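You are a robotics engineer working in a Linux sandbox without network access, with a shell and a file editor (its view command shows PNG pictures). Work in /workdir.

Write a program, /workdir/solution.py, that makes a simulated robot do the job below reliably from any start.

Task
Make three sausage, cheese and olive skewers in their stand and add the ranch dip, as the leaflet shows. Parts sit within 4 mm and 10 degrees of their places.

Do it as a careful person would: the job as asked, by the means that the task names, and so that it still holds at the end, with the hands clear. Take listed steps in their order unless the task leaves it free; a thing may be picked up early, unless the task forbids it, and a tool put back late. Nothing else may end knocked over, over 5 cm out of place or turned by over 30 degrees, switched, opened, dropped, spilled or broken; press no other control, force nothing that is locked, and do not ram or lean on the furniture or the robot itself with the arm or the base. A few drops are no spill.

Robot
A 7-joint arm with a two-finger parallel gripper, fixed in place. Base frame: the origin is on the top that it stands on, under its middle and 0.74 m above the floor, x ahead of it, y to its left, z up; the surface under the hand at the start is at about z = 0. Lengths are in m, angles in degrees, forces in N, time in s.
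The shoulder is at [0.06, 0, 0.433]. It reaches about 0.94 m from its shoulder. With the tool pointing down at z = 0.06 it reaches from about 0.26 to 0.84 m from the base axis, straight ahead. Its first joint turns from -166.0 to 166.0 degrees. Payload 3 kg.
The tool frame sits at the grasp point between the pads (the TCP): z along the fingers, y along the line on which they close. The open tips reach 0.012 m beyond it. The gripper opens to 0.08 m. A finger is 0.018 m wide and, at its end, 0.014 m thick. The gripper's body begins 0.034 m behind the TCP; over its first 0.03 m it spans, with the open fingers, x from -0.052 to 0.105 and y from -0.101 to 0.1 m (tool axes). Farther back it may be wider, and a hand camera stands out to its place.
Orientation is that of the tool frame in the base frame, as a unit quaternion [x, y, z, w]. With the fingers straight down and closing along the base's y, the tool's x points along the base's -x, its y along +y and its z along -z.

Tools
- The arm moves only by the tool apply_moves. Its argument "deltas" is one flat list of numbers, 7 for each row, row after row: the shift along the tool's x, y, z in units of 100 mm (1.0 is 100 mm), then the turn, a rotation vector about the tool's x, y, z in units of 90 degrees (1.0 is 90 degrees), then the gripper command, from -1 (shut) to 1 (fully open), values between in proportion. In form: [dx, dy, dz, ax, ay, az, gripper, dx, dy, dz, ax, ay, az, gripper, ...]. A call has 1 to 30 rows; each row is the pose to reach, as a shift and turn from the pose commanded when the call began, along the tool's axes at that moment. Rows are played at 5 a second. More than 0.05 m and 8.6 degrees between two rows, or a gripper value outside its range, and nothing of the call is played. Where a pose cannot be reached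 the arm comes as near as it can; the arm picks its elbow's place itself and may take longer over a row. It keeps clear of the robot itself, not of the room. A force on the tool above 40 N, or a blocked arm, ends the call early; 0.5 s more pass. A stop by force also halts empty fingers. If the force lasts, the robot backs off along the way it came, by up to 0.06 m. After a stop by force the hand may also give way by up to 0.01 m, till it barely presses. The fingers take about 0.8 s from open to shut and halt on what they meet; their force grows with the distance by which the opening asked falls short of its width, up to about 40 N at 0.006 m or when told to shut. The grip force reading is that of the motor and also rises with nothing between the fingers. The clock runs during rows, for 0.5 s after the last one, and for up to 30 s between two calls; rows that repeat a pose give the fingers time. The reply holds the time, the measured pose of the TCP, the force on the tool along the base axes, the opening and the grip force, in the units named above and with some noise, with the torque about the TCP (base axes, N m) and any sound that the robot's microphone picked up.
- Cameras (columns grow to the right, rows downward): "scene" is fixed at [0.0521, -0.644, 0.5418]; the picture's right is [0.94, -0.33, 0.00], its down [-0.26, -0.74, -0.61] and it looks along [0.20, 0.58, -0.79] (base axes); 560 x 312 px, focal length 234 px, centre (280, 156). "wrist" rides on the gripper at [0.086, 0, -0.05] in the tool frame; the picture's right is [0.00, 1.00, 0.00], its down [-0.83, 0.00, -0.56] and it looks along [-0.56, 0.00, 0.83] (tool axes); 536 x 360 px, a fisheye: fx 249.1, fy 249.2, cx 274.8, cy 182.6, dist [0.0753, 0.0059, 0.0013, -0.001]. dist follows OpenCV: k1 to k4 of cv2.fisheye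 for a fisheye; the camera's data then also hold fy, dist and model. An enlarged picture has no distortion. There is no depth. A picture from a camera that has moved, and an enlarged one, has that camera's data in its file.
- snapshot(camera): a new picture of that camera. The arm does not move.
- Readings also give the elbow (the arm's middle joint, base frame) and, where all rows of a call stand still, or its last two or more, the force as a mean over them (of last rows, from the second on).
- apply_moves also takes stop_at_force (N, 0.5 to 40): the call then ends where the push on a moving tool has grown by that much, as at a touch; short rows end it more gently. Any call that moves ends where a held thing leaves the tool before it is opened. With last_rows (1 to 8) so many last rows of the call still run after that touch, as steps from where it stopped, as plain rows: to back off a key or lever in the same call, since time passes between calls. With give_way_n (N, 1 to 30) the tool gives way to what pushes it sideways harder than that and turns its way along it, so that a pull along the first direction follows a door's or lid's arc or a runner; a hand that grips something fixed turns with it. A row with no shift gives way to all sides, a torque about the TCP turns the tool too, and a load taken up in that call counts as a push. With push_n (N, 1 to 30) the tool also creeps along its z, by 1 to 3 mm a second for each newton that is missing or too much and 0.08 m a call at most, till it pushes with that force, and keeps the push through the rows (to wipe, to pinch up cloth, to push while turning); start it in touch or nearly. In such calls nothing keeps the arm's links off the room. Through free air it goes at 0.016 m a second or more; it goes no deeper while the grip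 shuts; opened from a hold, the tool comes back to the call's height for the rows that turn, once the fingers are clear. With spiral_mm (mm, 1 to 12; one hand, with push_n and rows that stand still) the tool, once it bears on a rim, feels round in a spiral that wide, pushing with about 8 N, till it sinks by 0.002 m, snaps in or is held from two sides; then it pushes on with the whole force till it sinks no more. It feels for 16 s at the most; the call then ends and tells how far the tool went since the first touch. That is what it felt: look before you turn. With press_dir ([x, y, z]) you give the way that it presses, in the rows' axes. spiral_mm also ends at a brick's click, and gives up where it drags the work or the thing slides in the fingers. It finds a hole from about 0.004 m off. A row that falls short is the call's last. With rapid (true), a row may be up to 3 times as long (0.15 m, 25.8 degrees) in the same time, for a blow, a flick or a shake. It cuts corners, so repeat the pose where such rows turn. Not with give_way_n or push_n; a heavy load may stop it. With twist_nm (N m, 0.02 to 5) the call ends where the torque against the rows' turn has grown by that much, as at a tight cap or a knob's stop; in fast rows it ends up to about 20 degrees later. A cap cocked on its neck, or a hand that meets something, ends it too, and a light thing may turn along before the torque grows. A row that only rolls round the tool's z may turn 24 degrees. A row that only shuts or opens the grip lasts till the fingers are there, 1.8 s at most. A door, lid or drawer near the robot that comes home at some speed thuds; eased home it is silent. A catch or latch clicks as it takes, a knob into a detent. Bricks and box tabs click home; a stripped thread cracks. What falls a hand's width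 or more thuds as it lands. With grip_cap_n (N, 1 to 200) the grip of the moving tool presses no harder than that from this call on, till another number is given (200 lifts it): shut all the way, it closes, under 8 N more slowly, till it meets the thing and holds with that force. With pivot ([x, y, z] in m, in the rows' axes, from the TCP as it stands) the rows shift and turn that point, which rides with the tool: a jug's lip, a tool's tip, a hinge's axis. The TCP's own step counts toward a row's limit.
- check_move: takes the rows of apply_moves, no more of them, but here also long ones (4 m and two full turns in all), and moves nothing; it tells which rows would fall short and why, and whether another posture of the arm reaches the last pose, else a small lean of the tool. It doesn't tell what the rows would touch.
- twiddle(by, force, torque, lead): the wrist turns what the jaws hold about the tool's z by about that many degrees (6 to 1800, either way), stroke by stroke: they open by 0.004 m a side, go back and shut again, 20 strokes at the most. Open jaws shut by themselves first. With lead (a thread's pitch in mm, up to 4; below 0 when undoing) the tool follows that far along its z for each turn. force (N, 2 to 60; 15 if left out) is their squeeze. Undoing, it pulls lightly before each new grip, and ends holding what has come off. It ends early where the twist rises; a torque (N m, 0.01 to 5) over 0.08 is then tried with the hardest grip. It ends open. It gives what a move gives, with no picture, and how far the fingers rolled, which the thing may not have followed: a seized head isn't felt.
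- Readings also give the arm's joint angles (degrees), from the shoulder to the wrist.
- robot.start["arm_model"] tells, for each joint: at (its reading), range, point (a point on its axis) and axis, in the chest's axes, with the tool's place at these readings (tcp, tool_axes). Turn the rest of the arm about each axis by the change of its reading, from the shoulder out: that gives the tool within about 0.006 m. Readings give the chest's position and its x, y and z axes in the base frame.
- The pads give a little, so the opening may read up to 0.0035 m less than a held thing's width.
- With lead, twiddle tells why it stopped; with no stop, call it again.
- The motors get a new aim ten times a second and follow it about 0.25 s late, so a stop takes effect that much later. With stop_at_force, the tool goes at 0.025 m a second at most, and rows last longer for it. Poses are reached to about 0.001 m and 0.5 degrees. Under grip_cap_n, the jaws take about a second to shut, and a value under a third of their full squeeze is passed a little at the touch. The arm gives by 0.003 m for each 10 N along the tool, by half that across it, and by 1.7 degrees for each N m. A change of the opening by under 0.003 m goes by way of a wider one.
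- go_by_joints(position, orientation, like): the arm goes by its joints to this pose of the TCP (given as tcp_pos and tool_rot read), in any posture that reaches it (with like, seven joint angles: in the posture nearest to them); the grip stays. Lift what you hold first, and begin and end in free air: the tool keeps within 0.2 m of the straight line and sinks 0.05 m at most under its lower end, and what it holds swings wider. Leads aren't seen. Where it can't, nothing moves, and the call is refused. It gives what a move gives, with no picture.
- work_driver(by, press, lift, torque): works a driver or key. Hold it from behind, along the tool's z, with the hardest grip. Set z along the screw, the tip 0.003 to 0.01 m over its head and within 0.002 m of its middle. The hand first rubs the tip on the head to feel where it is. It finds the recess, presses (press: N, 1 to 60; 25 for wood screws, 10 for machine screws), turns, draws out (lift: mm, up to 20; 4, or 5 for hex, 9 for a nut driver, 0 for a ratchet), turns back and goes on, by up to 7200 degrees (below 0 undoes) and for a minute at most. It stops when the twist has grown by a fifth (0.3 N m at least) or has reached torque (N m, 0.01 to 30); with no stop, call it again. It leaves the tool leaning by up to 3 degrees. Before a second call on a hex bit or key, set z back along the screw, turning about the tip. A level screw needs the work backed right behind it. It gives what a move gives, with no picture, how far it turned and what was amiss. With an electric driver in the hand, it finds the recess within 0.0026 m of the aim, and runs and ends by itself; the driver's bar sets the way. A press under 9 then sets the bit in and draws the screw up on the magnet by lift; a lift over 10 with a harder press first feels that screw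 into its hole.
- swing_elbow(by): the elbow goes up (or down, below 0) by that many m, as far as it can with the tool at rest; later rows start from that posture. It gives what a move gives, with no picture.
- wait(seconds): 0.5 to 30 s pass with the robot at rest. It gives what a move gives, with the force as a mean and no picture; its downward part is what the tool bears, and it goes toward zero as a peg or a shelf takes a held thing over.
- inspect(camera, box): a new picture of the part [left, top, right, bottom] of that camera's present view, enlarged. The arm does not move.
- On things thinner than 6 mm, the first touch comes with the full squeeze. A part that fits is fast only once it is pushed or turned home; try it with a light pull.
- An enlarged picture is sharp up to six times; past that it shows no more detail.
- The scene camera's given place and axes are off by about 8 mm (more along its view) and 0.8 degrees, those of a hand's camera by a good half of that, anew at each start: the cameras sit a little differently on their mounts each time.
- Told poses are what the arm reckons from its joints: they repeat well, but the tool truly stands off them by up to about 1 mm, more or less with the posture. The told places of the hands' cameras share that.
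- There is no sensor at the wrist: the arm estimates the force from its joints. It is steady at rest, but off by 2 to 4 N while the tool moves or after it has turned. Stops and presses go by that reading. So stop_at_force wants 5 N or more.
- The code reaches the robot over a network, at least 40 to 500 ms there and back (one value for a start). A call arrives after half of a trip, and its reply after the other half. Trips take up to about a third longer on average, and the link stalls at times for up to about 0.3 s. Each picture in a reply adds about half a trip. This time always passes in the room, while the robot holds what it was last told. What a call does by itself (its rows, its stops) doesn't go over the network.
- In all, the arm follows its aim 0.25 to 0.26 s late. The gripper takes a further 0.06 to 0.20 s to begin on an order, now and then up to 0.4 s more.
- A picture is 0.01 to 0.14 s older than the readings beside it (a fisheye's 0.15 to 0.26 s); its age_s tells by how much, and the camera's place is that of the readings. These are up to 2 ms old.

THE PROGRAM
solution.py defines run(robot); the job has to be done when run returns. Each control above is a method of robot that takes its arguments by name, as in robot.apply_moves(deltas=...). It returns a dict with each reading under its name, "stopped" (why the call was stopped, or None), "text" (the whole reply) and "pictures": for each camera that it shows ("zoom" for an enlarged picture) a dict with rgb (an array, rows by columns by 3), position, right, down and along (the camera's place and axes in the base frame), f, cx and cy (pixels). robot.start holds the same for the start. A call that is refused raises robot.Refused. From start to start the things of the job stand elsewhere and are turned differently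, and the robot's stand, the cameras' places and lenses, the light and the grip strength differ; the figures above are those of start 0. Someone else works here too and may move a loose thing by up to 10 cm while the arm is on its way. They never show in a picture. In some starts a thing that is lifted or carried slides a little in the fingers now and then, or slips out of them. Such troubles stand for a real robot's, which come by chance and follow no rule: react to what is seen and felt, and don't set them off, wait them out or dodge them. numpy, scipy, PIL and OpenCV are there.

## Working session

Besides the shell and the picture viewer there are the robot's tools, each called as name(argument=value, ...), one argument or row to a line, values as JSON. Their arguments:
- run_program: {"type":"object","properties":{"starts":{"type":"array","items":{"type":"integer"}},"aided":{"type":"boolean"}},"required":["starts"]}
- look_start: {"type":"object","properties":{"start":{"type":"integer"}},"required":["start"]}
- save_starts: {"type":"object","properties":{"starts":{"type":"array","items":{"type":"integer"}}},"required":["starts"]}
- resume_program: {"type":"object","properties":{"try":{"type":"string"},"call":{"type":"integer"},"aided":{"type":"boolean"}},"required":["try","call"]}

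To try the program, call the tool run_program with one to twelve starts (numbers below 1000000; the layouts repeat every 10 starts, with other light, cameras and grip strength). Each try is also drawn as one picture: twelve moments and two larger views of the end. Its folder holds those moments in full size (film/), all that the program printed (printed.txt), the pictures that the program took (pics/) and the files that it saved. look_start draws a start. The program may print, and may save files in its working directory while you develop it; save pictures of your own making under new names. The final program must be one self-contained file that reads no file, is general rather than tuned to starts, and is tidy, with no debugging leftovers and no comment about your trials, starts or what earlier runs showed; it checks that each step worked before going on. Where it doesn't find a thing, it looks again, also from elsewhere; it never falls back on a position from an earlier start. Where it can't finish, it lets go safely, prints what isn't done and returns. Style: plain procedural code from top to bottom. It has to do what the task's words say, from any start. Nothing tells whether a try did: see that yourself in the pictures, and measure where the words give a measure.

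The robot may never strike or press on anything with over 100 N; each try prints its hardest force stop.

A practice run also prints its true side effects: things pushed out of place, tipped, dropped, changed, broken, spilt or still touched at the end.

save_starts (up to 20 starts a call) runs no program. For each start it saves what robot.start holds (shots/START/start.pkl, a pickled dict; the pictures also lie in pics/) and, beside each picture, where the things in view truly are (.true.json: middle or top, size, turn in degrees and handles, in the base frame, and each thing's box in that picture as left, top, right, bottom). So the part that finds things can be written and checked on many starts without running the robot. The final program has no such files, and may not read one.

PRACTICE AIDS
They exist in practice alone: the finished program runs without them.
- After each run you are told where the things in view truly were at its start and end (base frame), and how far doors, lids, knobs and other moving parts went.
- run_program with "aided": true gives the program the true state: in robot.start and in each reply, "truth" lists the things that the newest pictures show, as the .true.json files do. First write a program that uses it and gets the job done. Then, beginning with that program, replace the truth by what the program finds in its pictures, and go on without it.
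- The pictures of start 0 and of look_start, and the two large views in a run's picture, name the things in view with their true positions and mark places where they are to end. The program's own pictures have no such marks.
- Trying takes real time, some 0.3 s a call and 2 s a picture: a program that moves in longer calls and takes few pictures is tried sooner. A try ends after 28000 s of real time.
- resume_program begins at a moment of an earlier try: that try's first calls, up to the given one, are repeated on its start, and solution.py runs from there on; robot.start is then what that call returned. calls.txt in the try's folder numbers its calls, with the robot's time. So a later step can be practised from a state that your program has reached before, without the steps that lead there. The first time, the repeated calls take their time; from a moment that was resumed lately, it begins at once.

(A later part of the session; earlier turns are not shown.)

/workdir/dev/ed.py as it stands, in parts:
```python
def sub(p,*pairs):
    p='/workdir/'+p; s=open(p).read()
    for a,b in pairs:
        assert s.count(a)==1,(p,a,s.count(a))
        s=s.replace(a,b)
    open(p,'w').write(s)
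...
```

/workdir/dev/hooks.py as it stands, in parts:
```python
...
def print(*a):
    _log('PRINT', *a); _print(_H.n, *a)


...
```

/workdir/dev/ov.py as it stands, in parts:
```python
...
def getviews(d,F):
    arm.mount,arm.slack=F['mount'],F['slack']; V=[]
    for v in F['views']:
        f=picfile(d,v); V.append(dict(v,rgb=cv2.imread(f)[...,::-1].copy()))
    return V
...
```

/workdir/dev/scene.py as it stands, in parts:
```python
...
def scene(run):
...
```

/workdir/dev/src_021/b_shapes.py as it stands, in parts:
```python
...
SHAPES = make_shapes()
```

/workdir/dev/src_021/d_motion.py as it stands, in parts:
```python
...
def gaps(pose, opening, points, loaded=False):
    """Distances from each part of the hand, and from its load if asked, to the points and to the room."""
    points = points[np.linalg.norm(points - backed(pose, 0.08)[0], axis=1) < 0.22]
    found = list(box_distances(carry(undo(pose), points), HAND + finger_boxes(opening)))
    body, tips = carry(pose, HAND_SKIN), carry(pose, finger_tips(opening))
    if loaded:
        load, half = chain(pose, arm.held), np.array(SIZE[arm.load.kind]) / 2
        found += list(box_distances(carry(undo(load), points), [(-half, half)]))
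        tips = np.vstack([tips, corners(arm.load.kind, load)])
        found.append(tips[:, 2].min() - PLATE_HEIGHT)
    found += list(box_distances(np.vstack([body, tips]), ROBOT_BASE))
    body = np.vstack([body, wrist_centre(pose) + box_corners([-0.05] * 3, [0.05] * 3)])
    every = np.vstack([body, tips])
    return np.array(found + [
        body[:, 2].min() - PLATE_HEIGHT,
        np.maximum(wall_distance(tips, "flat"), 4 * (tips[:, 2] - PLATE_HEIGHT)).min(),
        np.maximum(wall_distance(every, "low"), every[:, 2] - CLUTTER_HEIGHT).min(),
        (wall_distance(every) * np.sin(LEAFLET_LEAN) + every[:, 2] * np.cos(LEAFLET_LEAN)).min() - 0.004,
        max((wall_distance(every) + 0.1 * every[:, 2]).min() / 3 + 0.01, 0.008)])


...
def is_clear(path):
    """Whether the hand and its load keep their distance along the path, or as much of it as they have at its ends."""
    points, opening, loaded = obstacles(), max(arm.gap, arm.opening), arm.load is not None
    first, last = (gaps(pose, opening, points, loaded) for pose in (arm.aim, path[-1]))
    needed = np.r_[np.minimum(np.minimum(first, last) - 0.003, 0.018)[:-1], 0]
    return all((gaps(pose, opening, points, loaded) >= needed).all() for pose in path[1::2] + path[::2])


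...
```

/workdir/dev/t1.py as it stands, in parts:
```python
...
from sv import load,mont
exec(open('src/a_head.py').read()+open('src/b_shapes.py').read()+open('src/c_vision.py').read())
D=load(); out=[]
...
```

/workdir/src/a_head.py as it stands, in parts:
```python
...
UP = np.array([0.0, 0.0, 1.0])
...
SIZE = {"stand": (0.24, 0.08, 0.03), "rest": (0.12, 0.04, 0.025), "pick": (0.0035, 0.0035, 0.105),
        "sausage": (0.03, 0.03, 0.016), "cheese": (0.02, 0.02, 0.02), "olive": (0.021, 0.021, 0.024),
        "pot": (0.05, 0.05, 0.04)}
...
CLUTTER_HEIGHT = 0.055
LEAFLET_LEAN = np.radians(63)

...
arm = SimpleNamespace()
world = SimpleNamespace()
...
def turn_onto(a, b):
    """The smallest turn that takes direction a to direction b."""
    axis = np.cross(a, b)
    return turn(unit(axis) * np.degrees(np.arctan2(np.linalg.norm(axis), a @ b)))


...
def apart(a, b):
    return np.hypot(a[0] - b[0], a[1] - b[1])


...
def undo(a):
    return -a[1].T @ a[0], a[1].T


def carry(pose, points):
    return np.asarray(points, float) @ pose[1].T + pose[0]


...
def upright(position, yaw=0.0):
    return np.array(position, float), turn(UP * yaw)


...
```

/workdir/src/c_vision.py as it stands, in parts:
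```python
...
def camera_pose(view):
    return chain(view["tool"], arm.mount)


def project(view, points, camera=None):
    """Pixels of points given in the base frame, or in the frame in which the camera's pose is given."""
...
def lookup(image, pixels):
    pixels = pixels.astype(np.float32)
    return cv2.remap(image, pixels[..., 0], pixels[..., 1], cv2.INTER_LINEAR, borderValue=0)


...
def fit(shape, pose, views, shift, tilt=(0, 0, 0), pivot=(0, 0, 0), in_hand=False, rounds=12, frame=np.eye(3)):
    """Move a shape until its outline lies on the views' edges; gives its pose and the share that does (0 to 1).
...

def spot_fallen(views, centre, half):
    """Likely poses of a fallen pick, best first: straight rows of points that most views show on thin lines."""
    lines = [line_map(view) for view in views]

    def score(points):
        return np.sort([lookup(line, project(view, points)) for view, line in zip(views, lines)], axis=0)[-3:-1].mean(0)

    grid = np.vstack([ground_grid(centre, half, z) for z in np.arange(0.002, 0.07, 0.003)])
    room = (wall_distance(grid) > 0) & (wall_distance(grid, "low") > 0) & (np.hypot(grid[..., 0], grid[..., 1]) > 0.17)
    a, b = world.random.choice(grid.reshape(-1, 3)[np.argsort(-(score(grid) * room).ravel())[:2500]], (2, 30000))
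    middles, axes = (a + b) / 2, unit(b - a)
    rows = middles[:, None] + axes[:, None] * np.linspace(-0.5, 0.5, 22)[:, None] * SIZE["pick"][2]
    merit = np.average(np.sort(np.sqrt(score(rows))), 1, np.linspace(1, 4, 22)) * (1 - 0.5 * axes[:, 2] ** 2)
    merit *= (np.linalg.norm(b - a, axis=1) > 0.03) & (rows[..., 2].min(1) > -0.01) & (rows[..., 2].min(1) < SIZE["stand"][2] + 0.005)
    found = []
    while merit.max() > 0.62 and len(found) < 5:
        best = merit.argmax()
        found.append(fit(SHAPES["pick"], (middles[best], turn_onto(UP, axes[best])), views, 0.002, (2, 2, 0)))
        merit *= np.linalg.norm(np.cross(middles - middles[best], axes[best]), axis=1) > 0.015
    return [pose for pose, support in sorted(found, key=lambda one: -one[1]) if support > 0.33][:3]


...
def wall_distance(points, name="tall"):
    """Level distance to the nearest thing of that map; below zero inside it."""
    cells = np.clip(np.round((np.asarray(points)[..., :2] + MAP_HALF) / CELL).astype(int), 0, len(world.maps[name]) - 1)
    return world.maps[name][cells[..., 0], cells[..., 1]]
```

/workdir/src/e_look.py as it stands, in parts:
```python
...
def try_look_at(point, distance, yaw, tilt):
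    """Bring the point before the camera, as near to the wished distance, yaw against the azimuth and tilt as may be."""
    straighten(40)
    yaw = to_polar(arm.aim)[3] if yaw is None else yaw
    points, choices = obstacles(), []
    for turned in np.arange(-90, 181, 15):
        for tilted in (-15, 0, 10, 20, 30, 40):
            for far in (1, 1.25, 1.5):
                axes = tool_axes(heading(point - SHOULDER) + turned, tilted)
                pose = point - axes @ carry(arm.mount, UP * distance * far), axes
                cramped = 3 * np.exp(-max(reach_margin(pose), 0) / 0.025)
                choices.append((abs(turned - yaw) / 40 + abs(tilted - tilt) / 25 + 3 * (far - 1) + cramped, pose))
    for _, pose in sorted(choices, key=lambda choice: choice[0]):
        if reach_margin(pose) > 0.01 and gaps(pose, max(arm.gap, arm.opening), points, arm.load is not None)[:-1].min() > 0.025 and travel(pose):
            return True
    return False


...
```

View /workdir/pics/m.png

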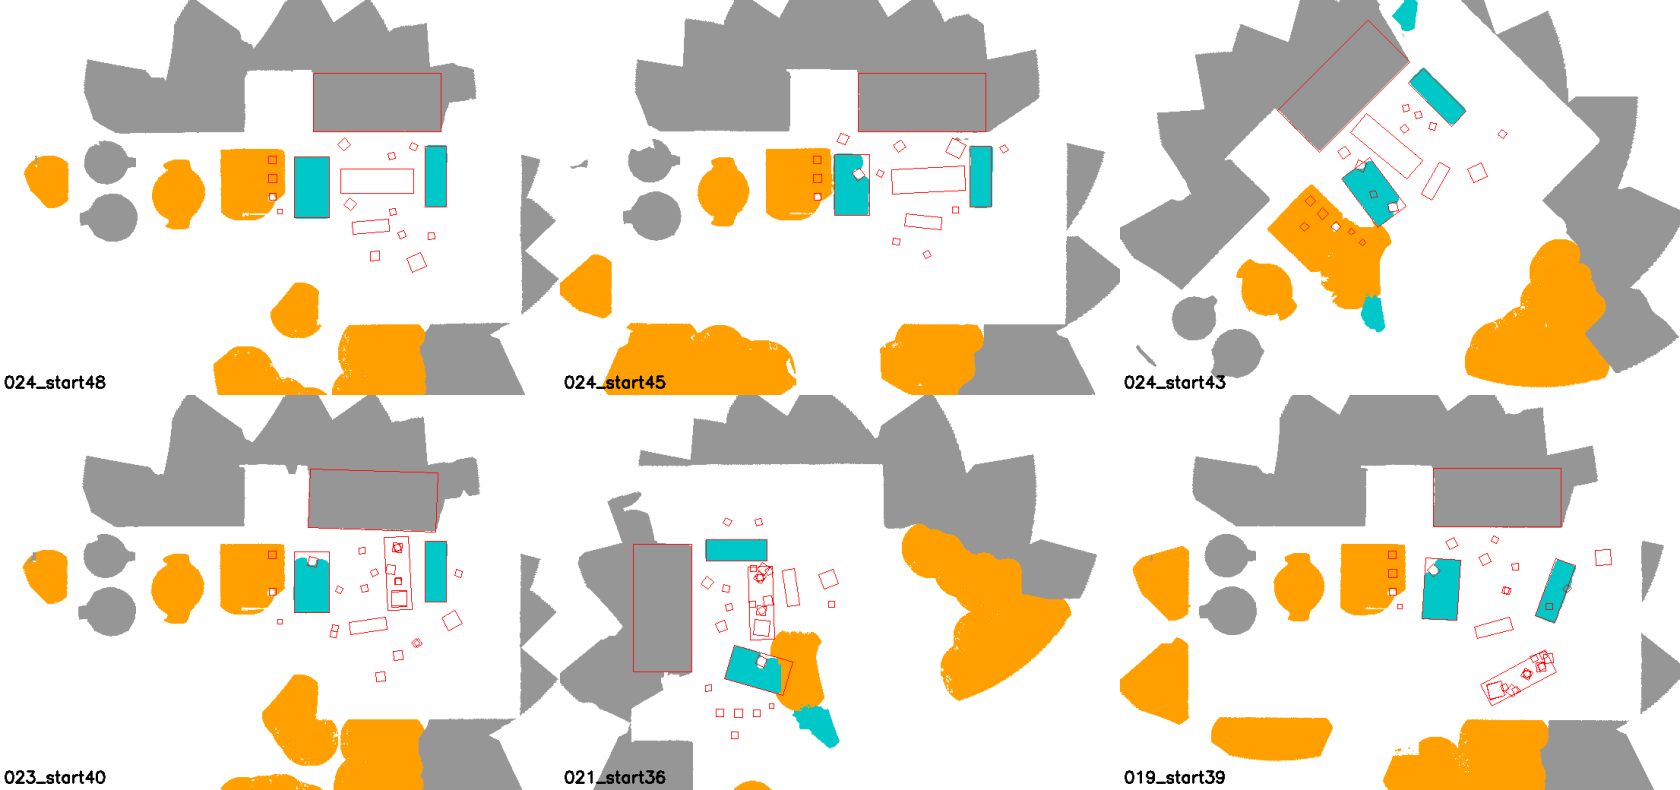

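View /workdir/runs/024_start48/film.png

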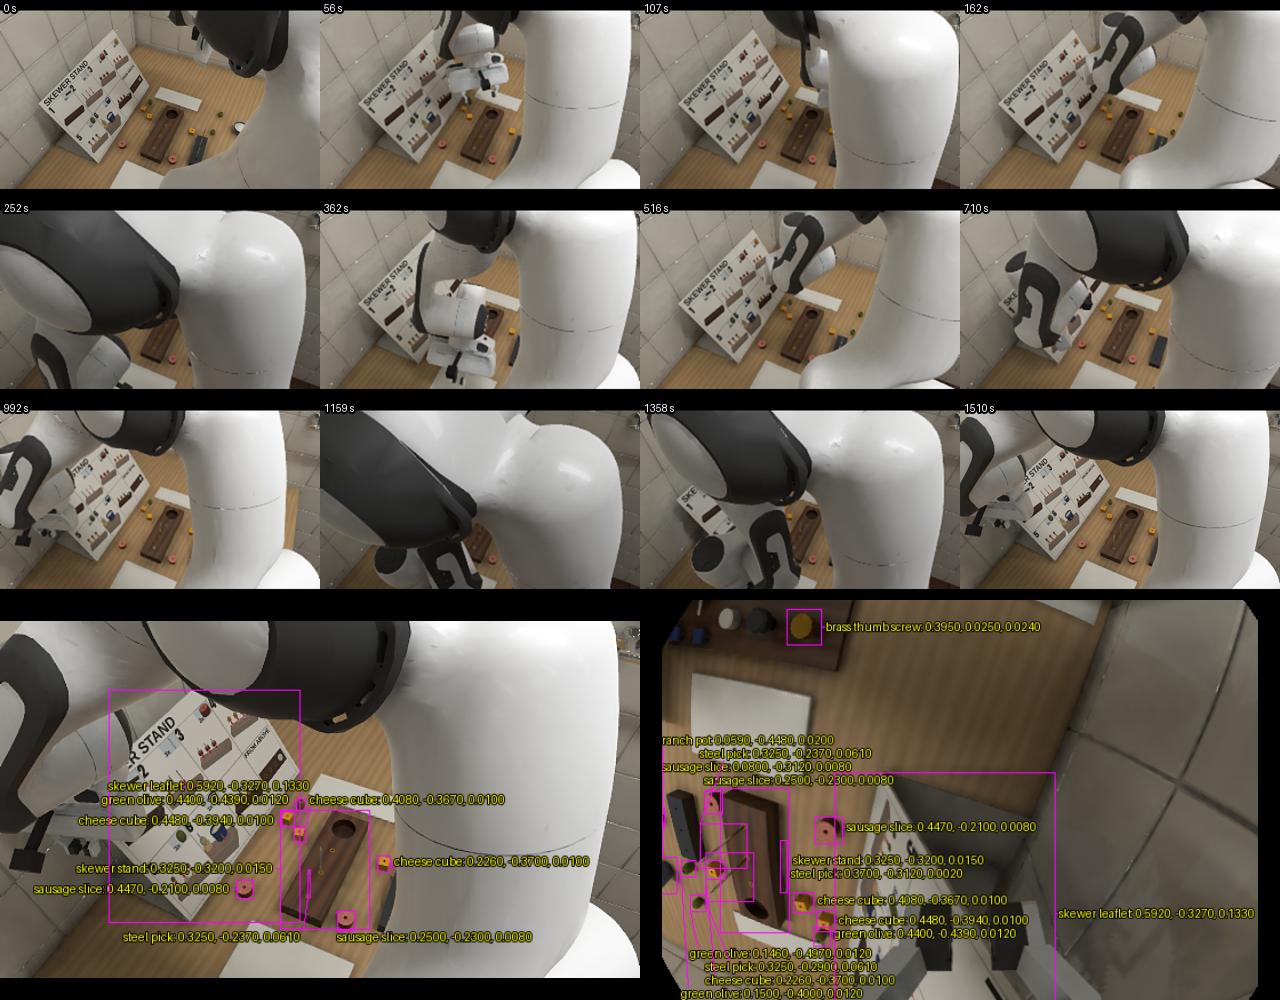

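```bash
cd /workdir && python3 - <<'E'
import sys; sys.path.insert(0,'dev')
from ed import *
sub('src/a_head.py',('LEAFLET_LEAN = np.radians(63)','LEAFLET_LEAN, LEAFLET_HEIGHT, LEAFLET_OVERHANG = np.radians(63), 0.3, 0.03'))
sub('src/d_motion.py',('''    every = np.vstack([body, tips])
''','''    every = np.vstack([body, tips])
    wall, z = wall_distance(every), every[:, 2]
'''),('''        np.maximum(wall_distance(every, "low"), every[:, 2] - CLUTTER_HEIGHT).min(),
        (wall_distance(every) * np.sin(LEAFLET_LEAN) + every[:, 2] * np.cos(LEAFLET_LEAN)).min() - 0.004,
        max((wall_distance(every) + 0.1 * every[:, 2]).min() / 3 + 0.01, 0.008)])
''','''        np.maximum(wall_distance(every, "low"), z - CLUTTER_HEIGHT).min(),
        (wall * np.sin(LEAFLET_LEAN) + z * np.cos(LEAFLET_LEAN)).min() - 0.004,
        np.maximum(wall + LEAFLET_OVERHANG, z - LEAFLET_HEIGHT).min()])
'''),('''    needed = np.r_[np.minimum(np.minimum(first, last) - 0.003, 0.018)[:-1], 0]
''','''    needed = np.minimum(np.minimum(first, last) - 0.003, 0.018)
'''))
sub('src/e_look.py',('points, arm.load is not None)[:-1].min() > 0.025 and','points, arm.load is not None).min() > 0.028 and'))
sub('src/c_vision.py',('''def spot_fallen(views, centre, half):''','''def behind_blocks(view, points):
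    """Which of the points the stand or the rest hides from the view."""
    hidden = False
    for block in (world.stand, world.rest):
        eye, half = carry(undo(block.pose), camera_pose(view)[0]), np.array(SIZE[block.kind]) / 2 - 0.001
        sight = carry(undo(block.pose), points) - eye + 1e-9
        a, b = (-half - eye) / sight, (half - eye) / sight
        hidden |= np.minimum(a, b).max(-1) < np.minimum(np.maximum(a, b).min(-1), 1)
    return hidden


def spot_fallen(views, centre, half):'''),
('''        return np.sort([lookup(line, project(view, points)) for view, line in zip(views, lines)], axis=0)[-3:-1].mean(0)
''','''        hidden = np.array([behind_blocks(view, points) for view in views])
        values = np.where(hidden, 1, [lookup(line, project(view, points)) for view, line in zip(views, lines)])
        return np.sort(np.where(hidden, values.min(0), values), axis=0)[-3:-1].mean(0) * ((~hidden).sum(0) > 1)
'''),
('''        found.append(fit(SHAPES["pick"], (middles[best], turn_onto(UP, axes[best])), views, 0.002, (2, 2, 0)))
''','''        showing = [view for view in views if not behind_blocks(view, middles[best])]
        found.append(fit(SHAPES["pick"], (middles[best], turn_onto(UP, axes[best])), showing, 0.002, (2, 2, 0)))
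'''))
E
cat > dev/t22.py <<'E'
from scene import *
import time
for run in sys.argv[1:]:
    d,P=scene(run); last=None
    for k,F in enumerate(P['fits']):
        if F['caller']=='spot_fallen' and F['views'][0]['call']!=last:
            last=F['views'][0]['call']
            T=[t for v in F['views'] for t in v.get('truth') or [] if t['name']=='steel pick' and t['tilt']>20]
            S=[t for v in F['views'] for t in v.get('truth') or [] if t['name']=='skewer stand']
            if not T: continue
            V=getviews(d,F)
            aim=np.mean([camera_pose(v)[0]+camera_pose(v)[1][:,2]*camera_pose(v)[0][2]/-camera_pose(v)[1][2,2] for v in V],0)
            if apart(aim,T[0]['centre'])>0.13: continue
            if S: world.stand.pose=upright(S[0]['centre'],S[0]['yaw'])
            t0=time.time(); out=spot_fallen(V,aim,0.17)
            print(run,k,len(V),'hidden',[int(behind_blocks(v,np.array(T[0]['centre']))) for v in V],[np.round((o[0]-T[0]['centre'])*1000).astype(int).tolist() for o in out],'old',np.round((F['out'][0][0]-T[0]['centre'])*1000),round(time.time()-t0,1),flush=True)
            if k>420: break
E
cd dev && timeout 560 python3 t22.py 024_start43 024_start45 024_start48 023_start40
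```

```text
024_start43 25 4 hidden [1, 0, 0, 0] [] old [-39. -44.  11.] 10.9
024_start43 115 4 hidden [1, 0, 0, 0] [] old [-33. -37.  11.] 11.4
024_start43 235 4 hidden [1, 0, 0, 0] [] old [-20. -22.  10.] 14.1
024_start43 308 4 hidden [1, 0, 0, 0] [] old [-22. -23.  11.] 8.9
024_start43 380 4 hidden [1, 0, 0, 0] [] old [-18. -19.  10.] 10.2
024_start43 452 4 hidden [1, 0, 0, 0] [] old [-28. -31.  11.] 8.0
024_start45 25 4 hidden [0, 0, 1, 0] [[-1, -1, -1]] old [-2.  6. -1.] 12.1
024_start45 171 4 hidden [0, 0, 1, 0] [[-1, 0, -1]] old [-1. -3.  1.] 12.0
024_start45 239 4 hidden [0, 0, 0, 0] [[1, -8, 0]] old [ 1.  0. -1.] 10.2
024_start45 257 4 hidden [0, 0, 0, 0] [[1, -7, -1]] old [ 0.  8. -1.] 10.6
024_start45 275 4 hidden [0, 0, 0, 0] [[0, 2, -2]] old [ 1. -7. -1.] 11.1
024_start45 293 4 hidden [0, 0, 0, 0] [[1, 1, 0]] old [ 0. 15.  0.] 8.7
024_start45 311 4 hidden [0, 0, 0, 0] [[1, 1, -1]] old [ 1. -0. -1.] 7.6
024_start45 329 4 hidden [0, 0, 0, 0] [[1, 0, -1]] old [ 1.  1. -1.] 7.4
024_start45 347 4 hidden [0, 0, 0, 0] [[1, -4, -1]] old [ 1.  1. -1.] 9.8
024_start45 365 4 hidden [0, 0, 0, 0] [[1, 5, -1]] old [ 0. 14. -1.] 7.6
024_start45 383 4 hidden [0, 0, 0, 0] [[0, 3, -1]] old [ 1.  1. -1.] 13.1
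024_start45 401 4 hidden [0, 0, 0, 0] [[0, 14, -1]] old [ 1.  1. -1.] 7.1
024_start45 419 4 hidden [0, 0, 0, 0] [[1, -3, -1]] old [ 1.  2. -1.] 7.3
024_start45 437 4 hidden [0, 0, 0, 0] [[1, -1, -1]] old [ 1. -1. -1.] 9.4
024_start48 25 4 hidden [0, 0, 1, 0] [[-3, -3, -1]] old [-3. -4. -0.] 6.9
024_start48 171 4 hidden [0, 0, 1, 0] [[-3, -11, 0]] old [-3. -5. -0.] 6.9
024_start48 244 4 hidden [0, 0, 1, 0] [[-3, 3, 1]] old [-3.  2.  1.] 6.8
023_start40 28 4 hidden [0, 0, 0, 0] [[0, 1, -1], [-1, -4, 11]] old [-1.  1. -1.] 7.7
023_start40 62 4 hidden [0, 0, 0, 0] [[0, 1, -1]] old [-0.  1. -1.] 6.8
```

```bash
cd /workdir; ls; ls src dev runs | head -120; wc -l src/*.py; cat src/a_head.py
```

```text
dev
pics
runs
shots
solution.py
src
start0
dev:
build.py
cls.py
e1.py
e2.py
e3.py
e4.py
e5.py
ed.py
emu.py
hooks.py
lg.sh
lib0.py
maps.py
meas.py
mont.py
ov.py
scene.py
sol_012.py
sol_015.py
src_015
src_019
src_021
sv.py
t1.py
t10.py
t11.py
t12.py
t13.py
t14.py
t15.py
t16.py
t2.py
t20.py
t21.py
t22.py
t3.py
t4.py
t5.py
t6.py
t7.py
t8.py
t9.py
x_dropdata.py
x_edge.py
x_food.py
x_inject.py
x_picks.py
x_posture.py
x_wall.py

runs:
002_start1
003_start0
004_start8
005_start8
006_start8
007_start8
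008_start0
008_start1
008_start12
008_start13
008_start15
008_start17
008_start18
008_start4
008_start6
008_start9
009_start2
010_start2
011_start2
012_start20
012_start21
012_start22
012_start23
012_start24
013_start0
014_start0
015_start21
015_start23
015_start24
015_start25
015_start26
015_start27
015_start28
015_start29
016_start0
016_start2
016_start3
016_start4
016_start6
016_start9
017_start0
017_start4
017_start9
018_start0
018_start4
018_start9
019_start30
019_start31
019_start35
019_start36
019_start39
021_start32
021_start33
021_start34
021_start36
021_start37
021_start38
022_start32
022_start42
023_start40
023_start41
023_start44
023_start47
024_start43
024_start45
024_start48

src:
  184 src/a_head.py
   82 src/b_shapes.py
  319 src/c_vision.py
  269 src/d_motion.py
  412 src/e_look.py
  530 src/f_task.py
 1796 total
"""Make three sausage, cheese and olive skewers in their stand and add the ranch dip.

The hand camera surveys the table and is calibrated on the stand. Then, in the leaflet's order,
the picks go into the sockets, the sausage, cheese and olives go onto the picks and the pot goes
into the recess. Every thing is measured where it lies, again in the fingers and again in its place.

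Lengths are in metres and angles in degrees. A pose is a pair (position, 3 x 3 axes).
"""
from itertools import islice, product
from types import SimpleNamespace

import cv2
import numpy as np
from scipy import ndimage
from scipy.optimize import least_squares
from scipy.spatial.distance import cdist
from scipy.spatial.transform import Rotation

UP = np.array([0.0, 0.0, 1.0])
SHOULDER = np.array([0.06, 0.0, 0.433])
ROBOT_BASE = [((-0.19, -0.14, 0.078), (0.152, 0.20, 0.10)), ((-0.10, -0.10, 0.0), (0.135, 0.10, 0.45))]
HAND = [((-0.022, -0.102, -0.10), (0.022, 0.102, -0.0344)), ((-0.053, -0.017, -0.085), (-0.02, 0.017, -0.044)),
        ((0.083, -0.014, -0.08), (0.098, 0.014, -0.046)), ((0.072, -0.014, -0.083), (0.108, 0.014, -0.056)),
        ((0.02, -0.014, -0.10), (0.09, 0.014, -0.07)), ((-0.068, -0.092, -0.14), (0.046, 0.046, -0.095)),
        ((-0.05, -0.05, -0.27), (0.05, 0.05, -0.14))]
GENTLE_GRIP, FULL_GRIP = 15, 200
TOUCH_FORCE = 6
WRIST_FLIP = 85
PINCH = np.array([0.0, 0.0, 0.003])
PICK_TILTS = (-48, 42)
PECKS = [(0, 0), (0, 0), (0, 0.001), (0, -0.001), (0.001, 0), (-0.001, 0), (0, 0.002), (0, -0.002)]

SIZE = {"stand": (0.24, 0.08, 0.03), "rest": (0.12, 0.04, 0.025), "pick": (0.0035, 0.0035, 0.105),
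        "sausage": (0.03, 0.03, 0.016), "cheese": (0.02, 0.02, 0.02), "olive": (0.021, 0.021, 0.024),
        "pot": (0.05, 0.05, 0.04)}
FOOD = ("sausage", "cheese", "olive")
ORDER = ("pick",) + FOOD + ("pot",)
SOCKETS = (-0.085, -0.03, 0.025)
SOCKET_DEPTH = 0.022
RECESS, RECESS_RADIUS, RECESS_DEPTH = 0.083, 0.024, 0.022
REST_HOLES = (-0.04, 0.0, 0.04)
REST_DEPTH = 0.02
LEAN_LENGTH = 0.063
PUSHED_ROOM = 0.038
PICK_ENDS = np.outer((-0.5, 0.5), UP * SIZE["pick"][2])
PLATE_HEIGHT = 0.007
CLUTTER_HEIGHT = 0.055
LEAFLET_LEAN, LEAFLET_HEIGHT, LEAFLET_OVERHANG = np.radians(63), 0.3, 0.03

CELL = 0.0025
MAP_HALF = 0.92

arm = SimpleNamespace()
world = SimpleNamespace()


class Trouble(Exception):
    """A step did not work; the text says why."""


# ---------------------------------------------------------------- geometry

def unit(v):
    return v / (np.linalg.norm(v, axis=-1, keepdims=True) + 1e-12)


def turn(vector):
    return Rotation.from_rotvec(np.asarray(vector, float), degrees=True).as_matrix()


def turn_onto(a, b):
    """The smallest turn that takes direction a to direction b."""
    axis = np.cross(a, b)
    return turn(unit(axis) * np.degrees(np.arctan2(np.linalg.norm(axis), a @ b)))


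def angle_between(a, b):
    return np.degrees(np.arccos(np.clip(unit(a) @ unit(b), -1, 1)))


def wrap(angle, middle=0.0, period=360.0):
    return (angle - middle + period / 2) % period - period / 2 + middle


def heading(v):
    return np.degrees(np.arctan2(v[1], v[0]))


def level(angle):
    return np.array([np.cos(np.radians(angle)), np.sin(np.radians(angle)), 0.0])


def apart(a, b):
    return np.hypot(a[0] - b[0], a[1] - b[1])


def chain(a, b):
    return a[0] + a[1] @ b[0], a[1] @ b[1]


def undo(a):
    return -a[1].T @ a[0], a[1].T


def carry(pose, points):
    return np.asarray(points, float) @ pose[1].T + pose[0]


def shifted(pose, by):
    return pose[0] + by, pose[1]


def upright(position, yaw=0.0):
    return np.array(position, float), turn(UP * yaw)


def backed(pose, by):
    """The pose moved back along its own z."""
    return pose[0] - by * pose[1][:, 2], pose[1]


def upended(pose):
    return pose[0], pose[1] @ turn([0, 180, 0])


def turn_vector(a, b):
    """The turn from pose a to pose b, about a's axes."""
    return Rotation.from_matrix(a[1].T @ b[1]).as_rotvec(degrees=True)


def between(a, b, share):
    return a[0] + share * (b[0] - a[0]), a[1] @ turn(share * turn_vector(a, b))


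def tool_axes(yaw, tilt=0.0, roll=0.0):
    """Fingers down and the camera looking along yaw; a positive tilt raises the camera's side."""
    return Rotation.from_euler("ZXY", [yaw, roll, tilt + 180], degrees=True).as_matrix()


def to_polar(pose):
    """Azimuth, radius and height about the shoulder's axis, then yaw against the azimuth, tilt and roll."""
    yaw, roll, tilt = Rotation.from_matrix(pose[1]).as_euler("ZXY", degrees=True)
    azimuth = heading(pose[0] - SHOULDER)
    return np.array([azimuth, apart(pose[0], SHOULDER), pose[0][2], wrap(yaw - azimuth, 45), wrap(tilt - 180), roll])


def from_polar(polar):
    azimuth, radius, z, yaw, tilt, roll = polar
    return np.r_[SHOULDER[:2], z] + radius * level(azimuth), tool_axes(azimuth + yaw, tilt, roll)


def box_corners(low, high):
    return np.array([[x, y, z] for x in (low[0], high[0]) for y in (low[1], high[1]) for z in (low[2], high[2])])


def box_skin(low, high, spacing):
    """Points on the faces of a box."""
    lines = [np.linspace(a, b, int(np.ceil((b - a) / spacing)) + 1) for a, b in zip(low, high)]
    points = np.stack(np.meshgrid(*lines), -1).reshape(-1, 3)
    return points[(np.isclose(points, low) | np.isclose(points, high)).any(1)]


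def box_distances(points, boxes):
    """For each box, the distance to the nearest of the points; below zero where one is inside."""
    low, high = np.array(boxes, np.float32).transpose(1, 2, 0)[..., None]
    points = np.ascontiguousarray(points.T, np.float32)[:, None]
    out = np.maximum(low - points, points - high)
    deepest, outside = out.max(0).min(1, initial=1.0), np.sqrt((np.maximum(out, 0) ** 2).sum(0).min(1, initial=1.0))
    return np.where(deepest < 0, deepest, outside)


def finger_boxes(gap):
    boxes = []
    for inner, outer, top, bottom, half in ((0, 0.014, -0.006, 0.0115, 0.009), (0.007, 0.019, -0.014, -0.006, 0.01),
                                            (0.010, 0.0245, -0.034, -0.014, 0.0105)):
        boxes.append(((-half, gap / 2 + inner, top), (half, gap / 2 + outer, bottom)))
        boxes.append(((-half, -gap / 2 - outer, top), (half, -gap / 2 - inner, bottom)))
    return boxes


def finger_tips(opening):
    return np.vstack([box_corners(*box) for box in finger_boxes(opening)[:2]])
```

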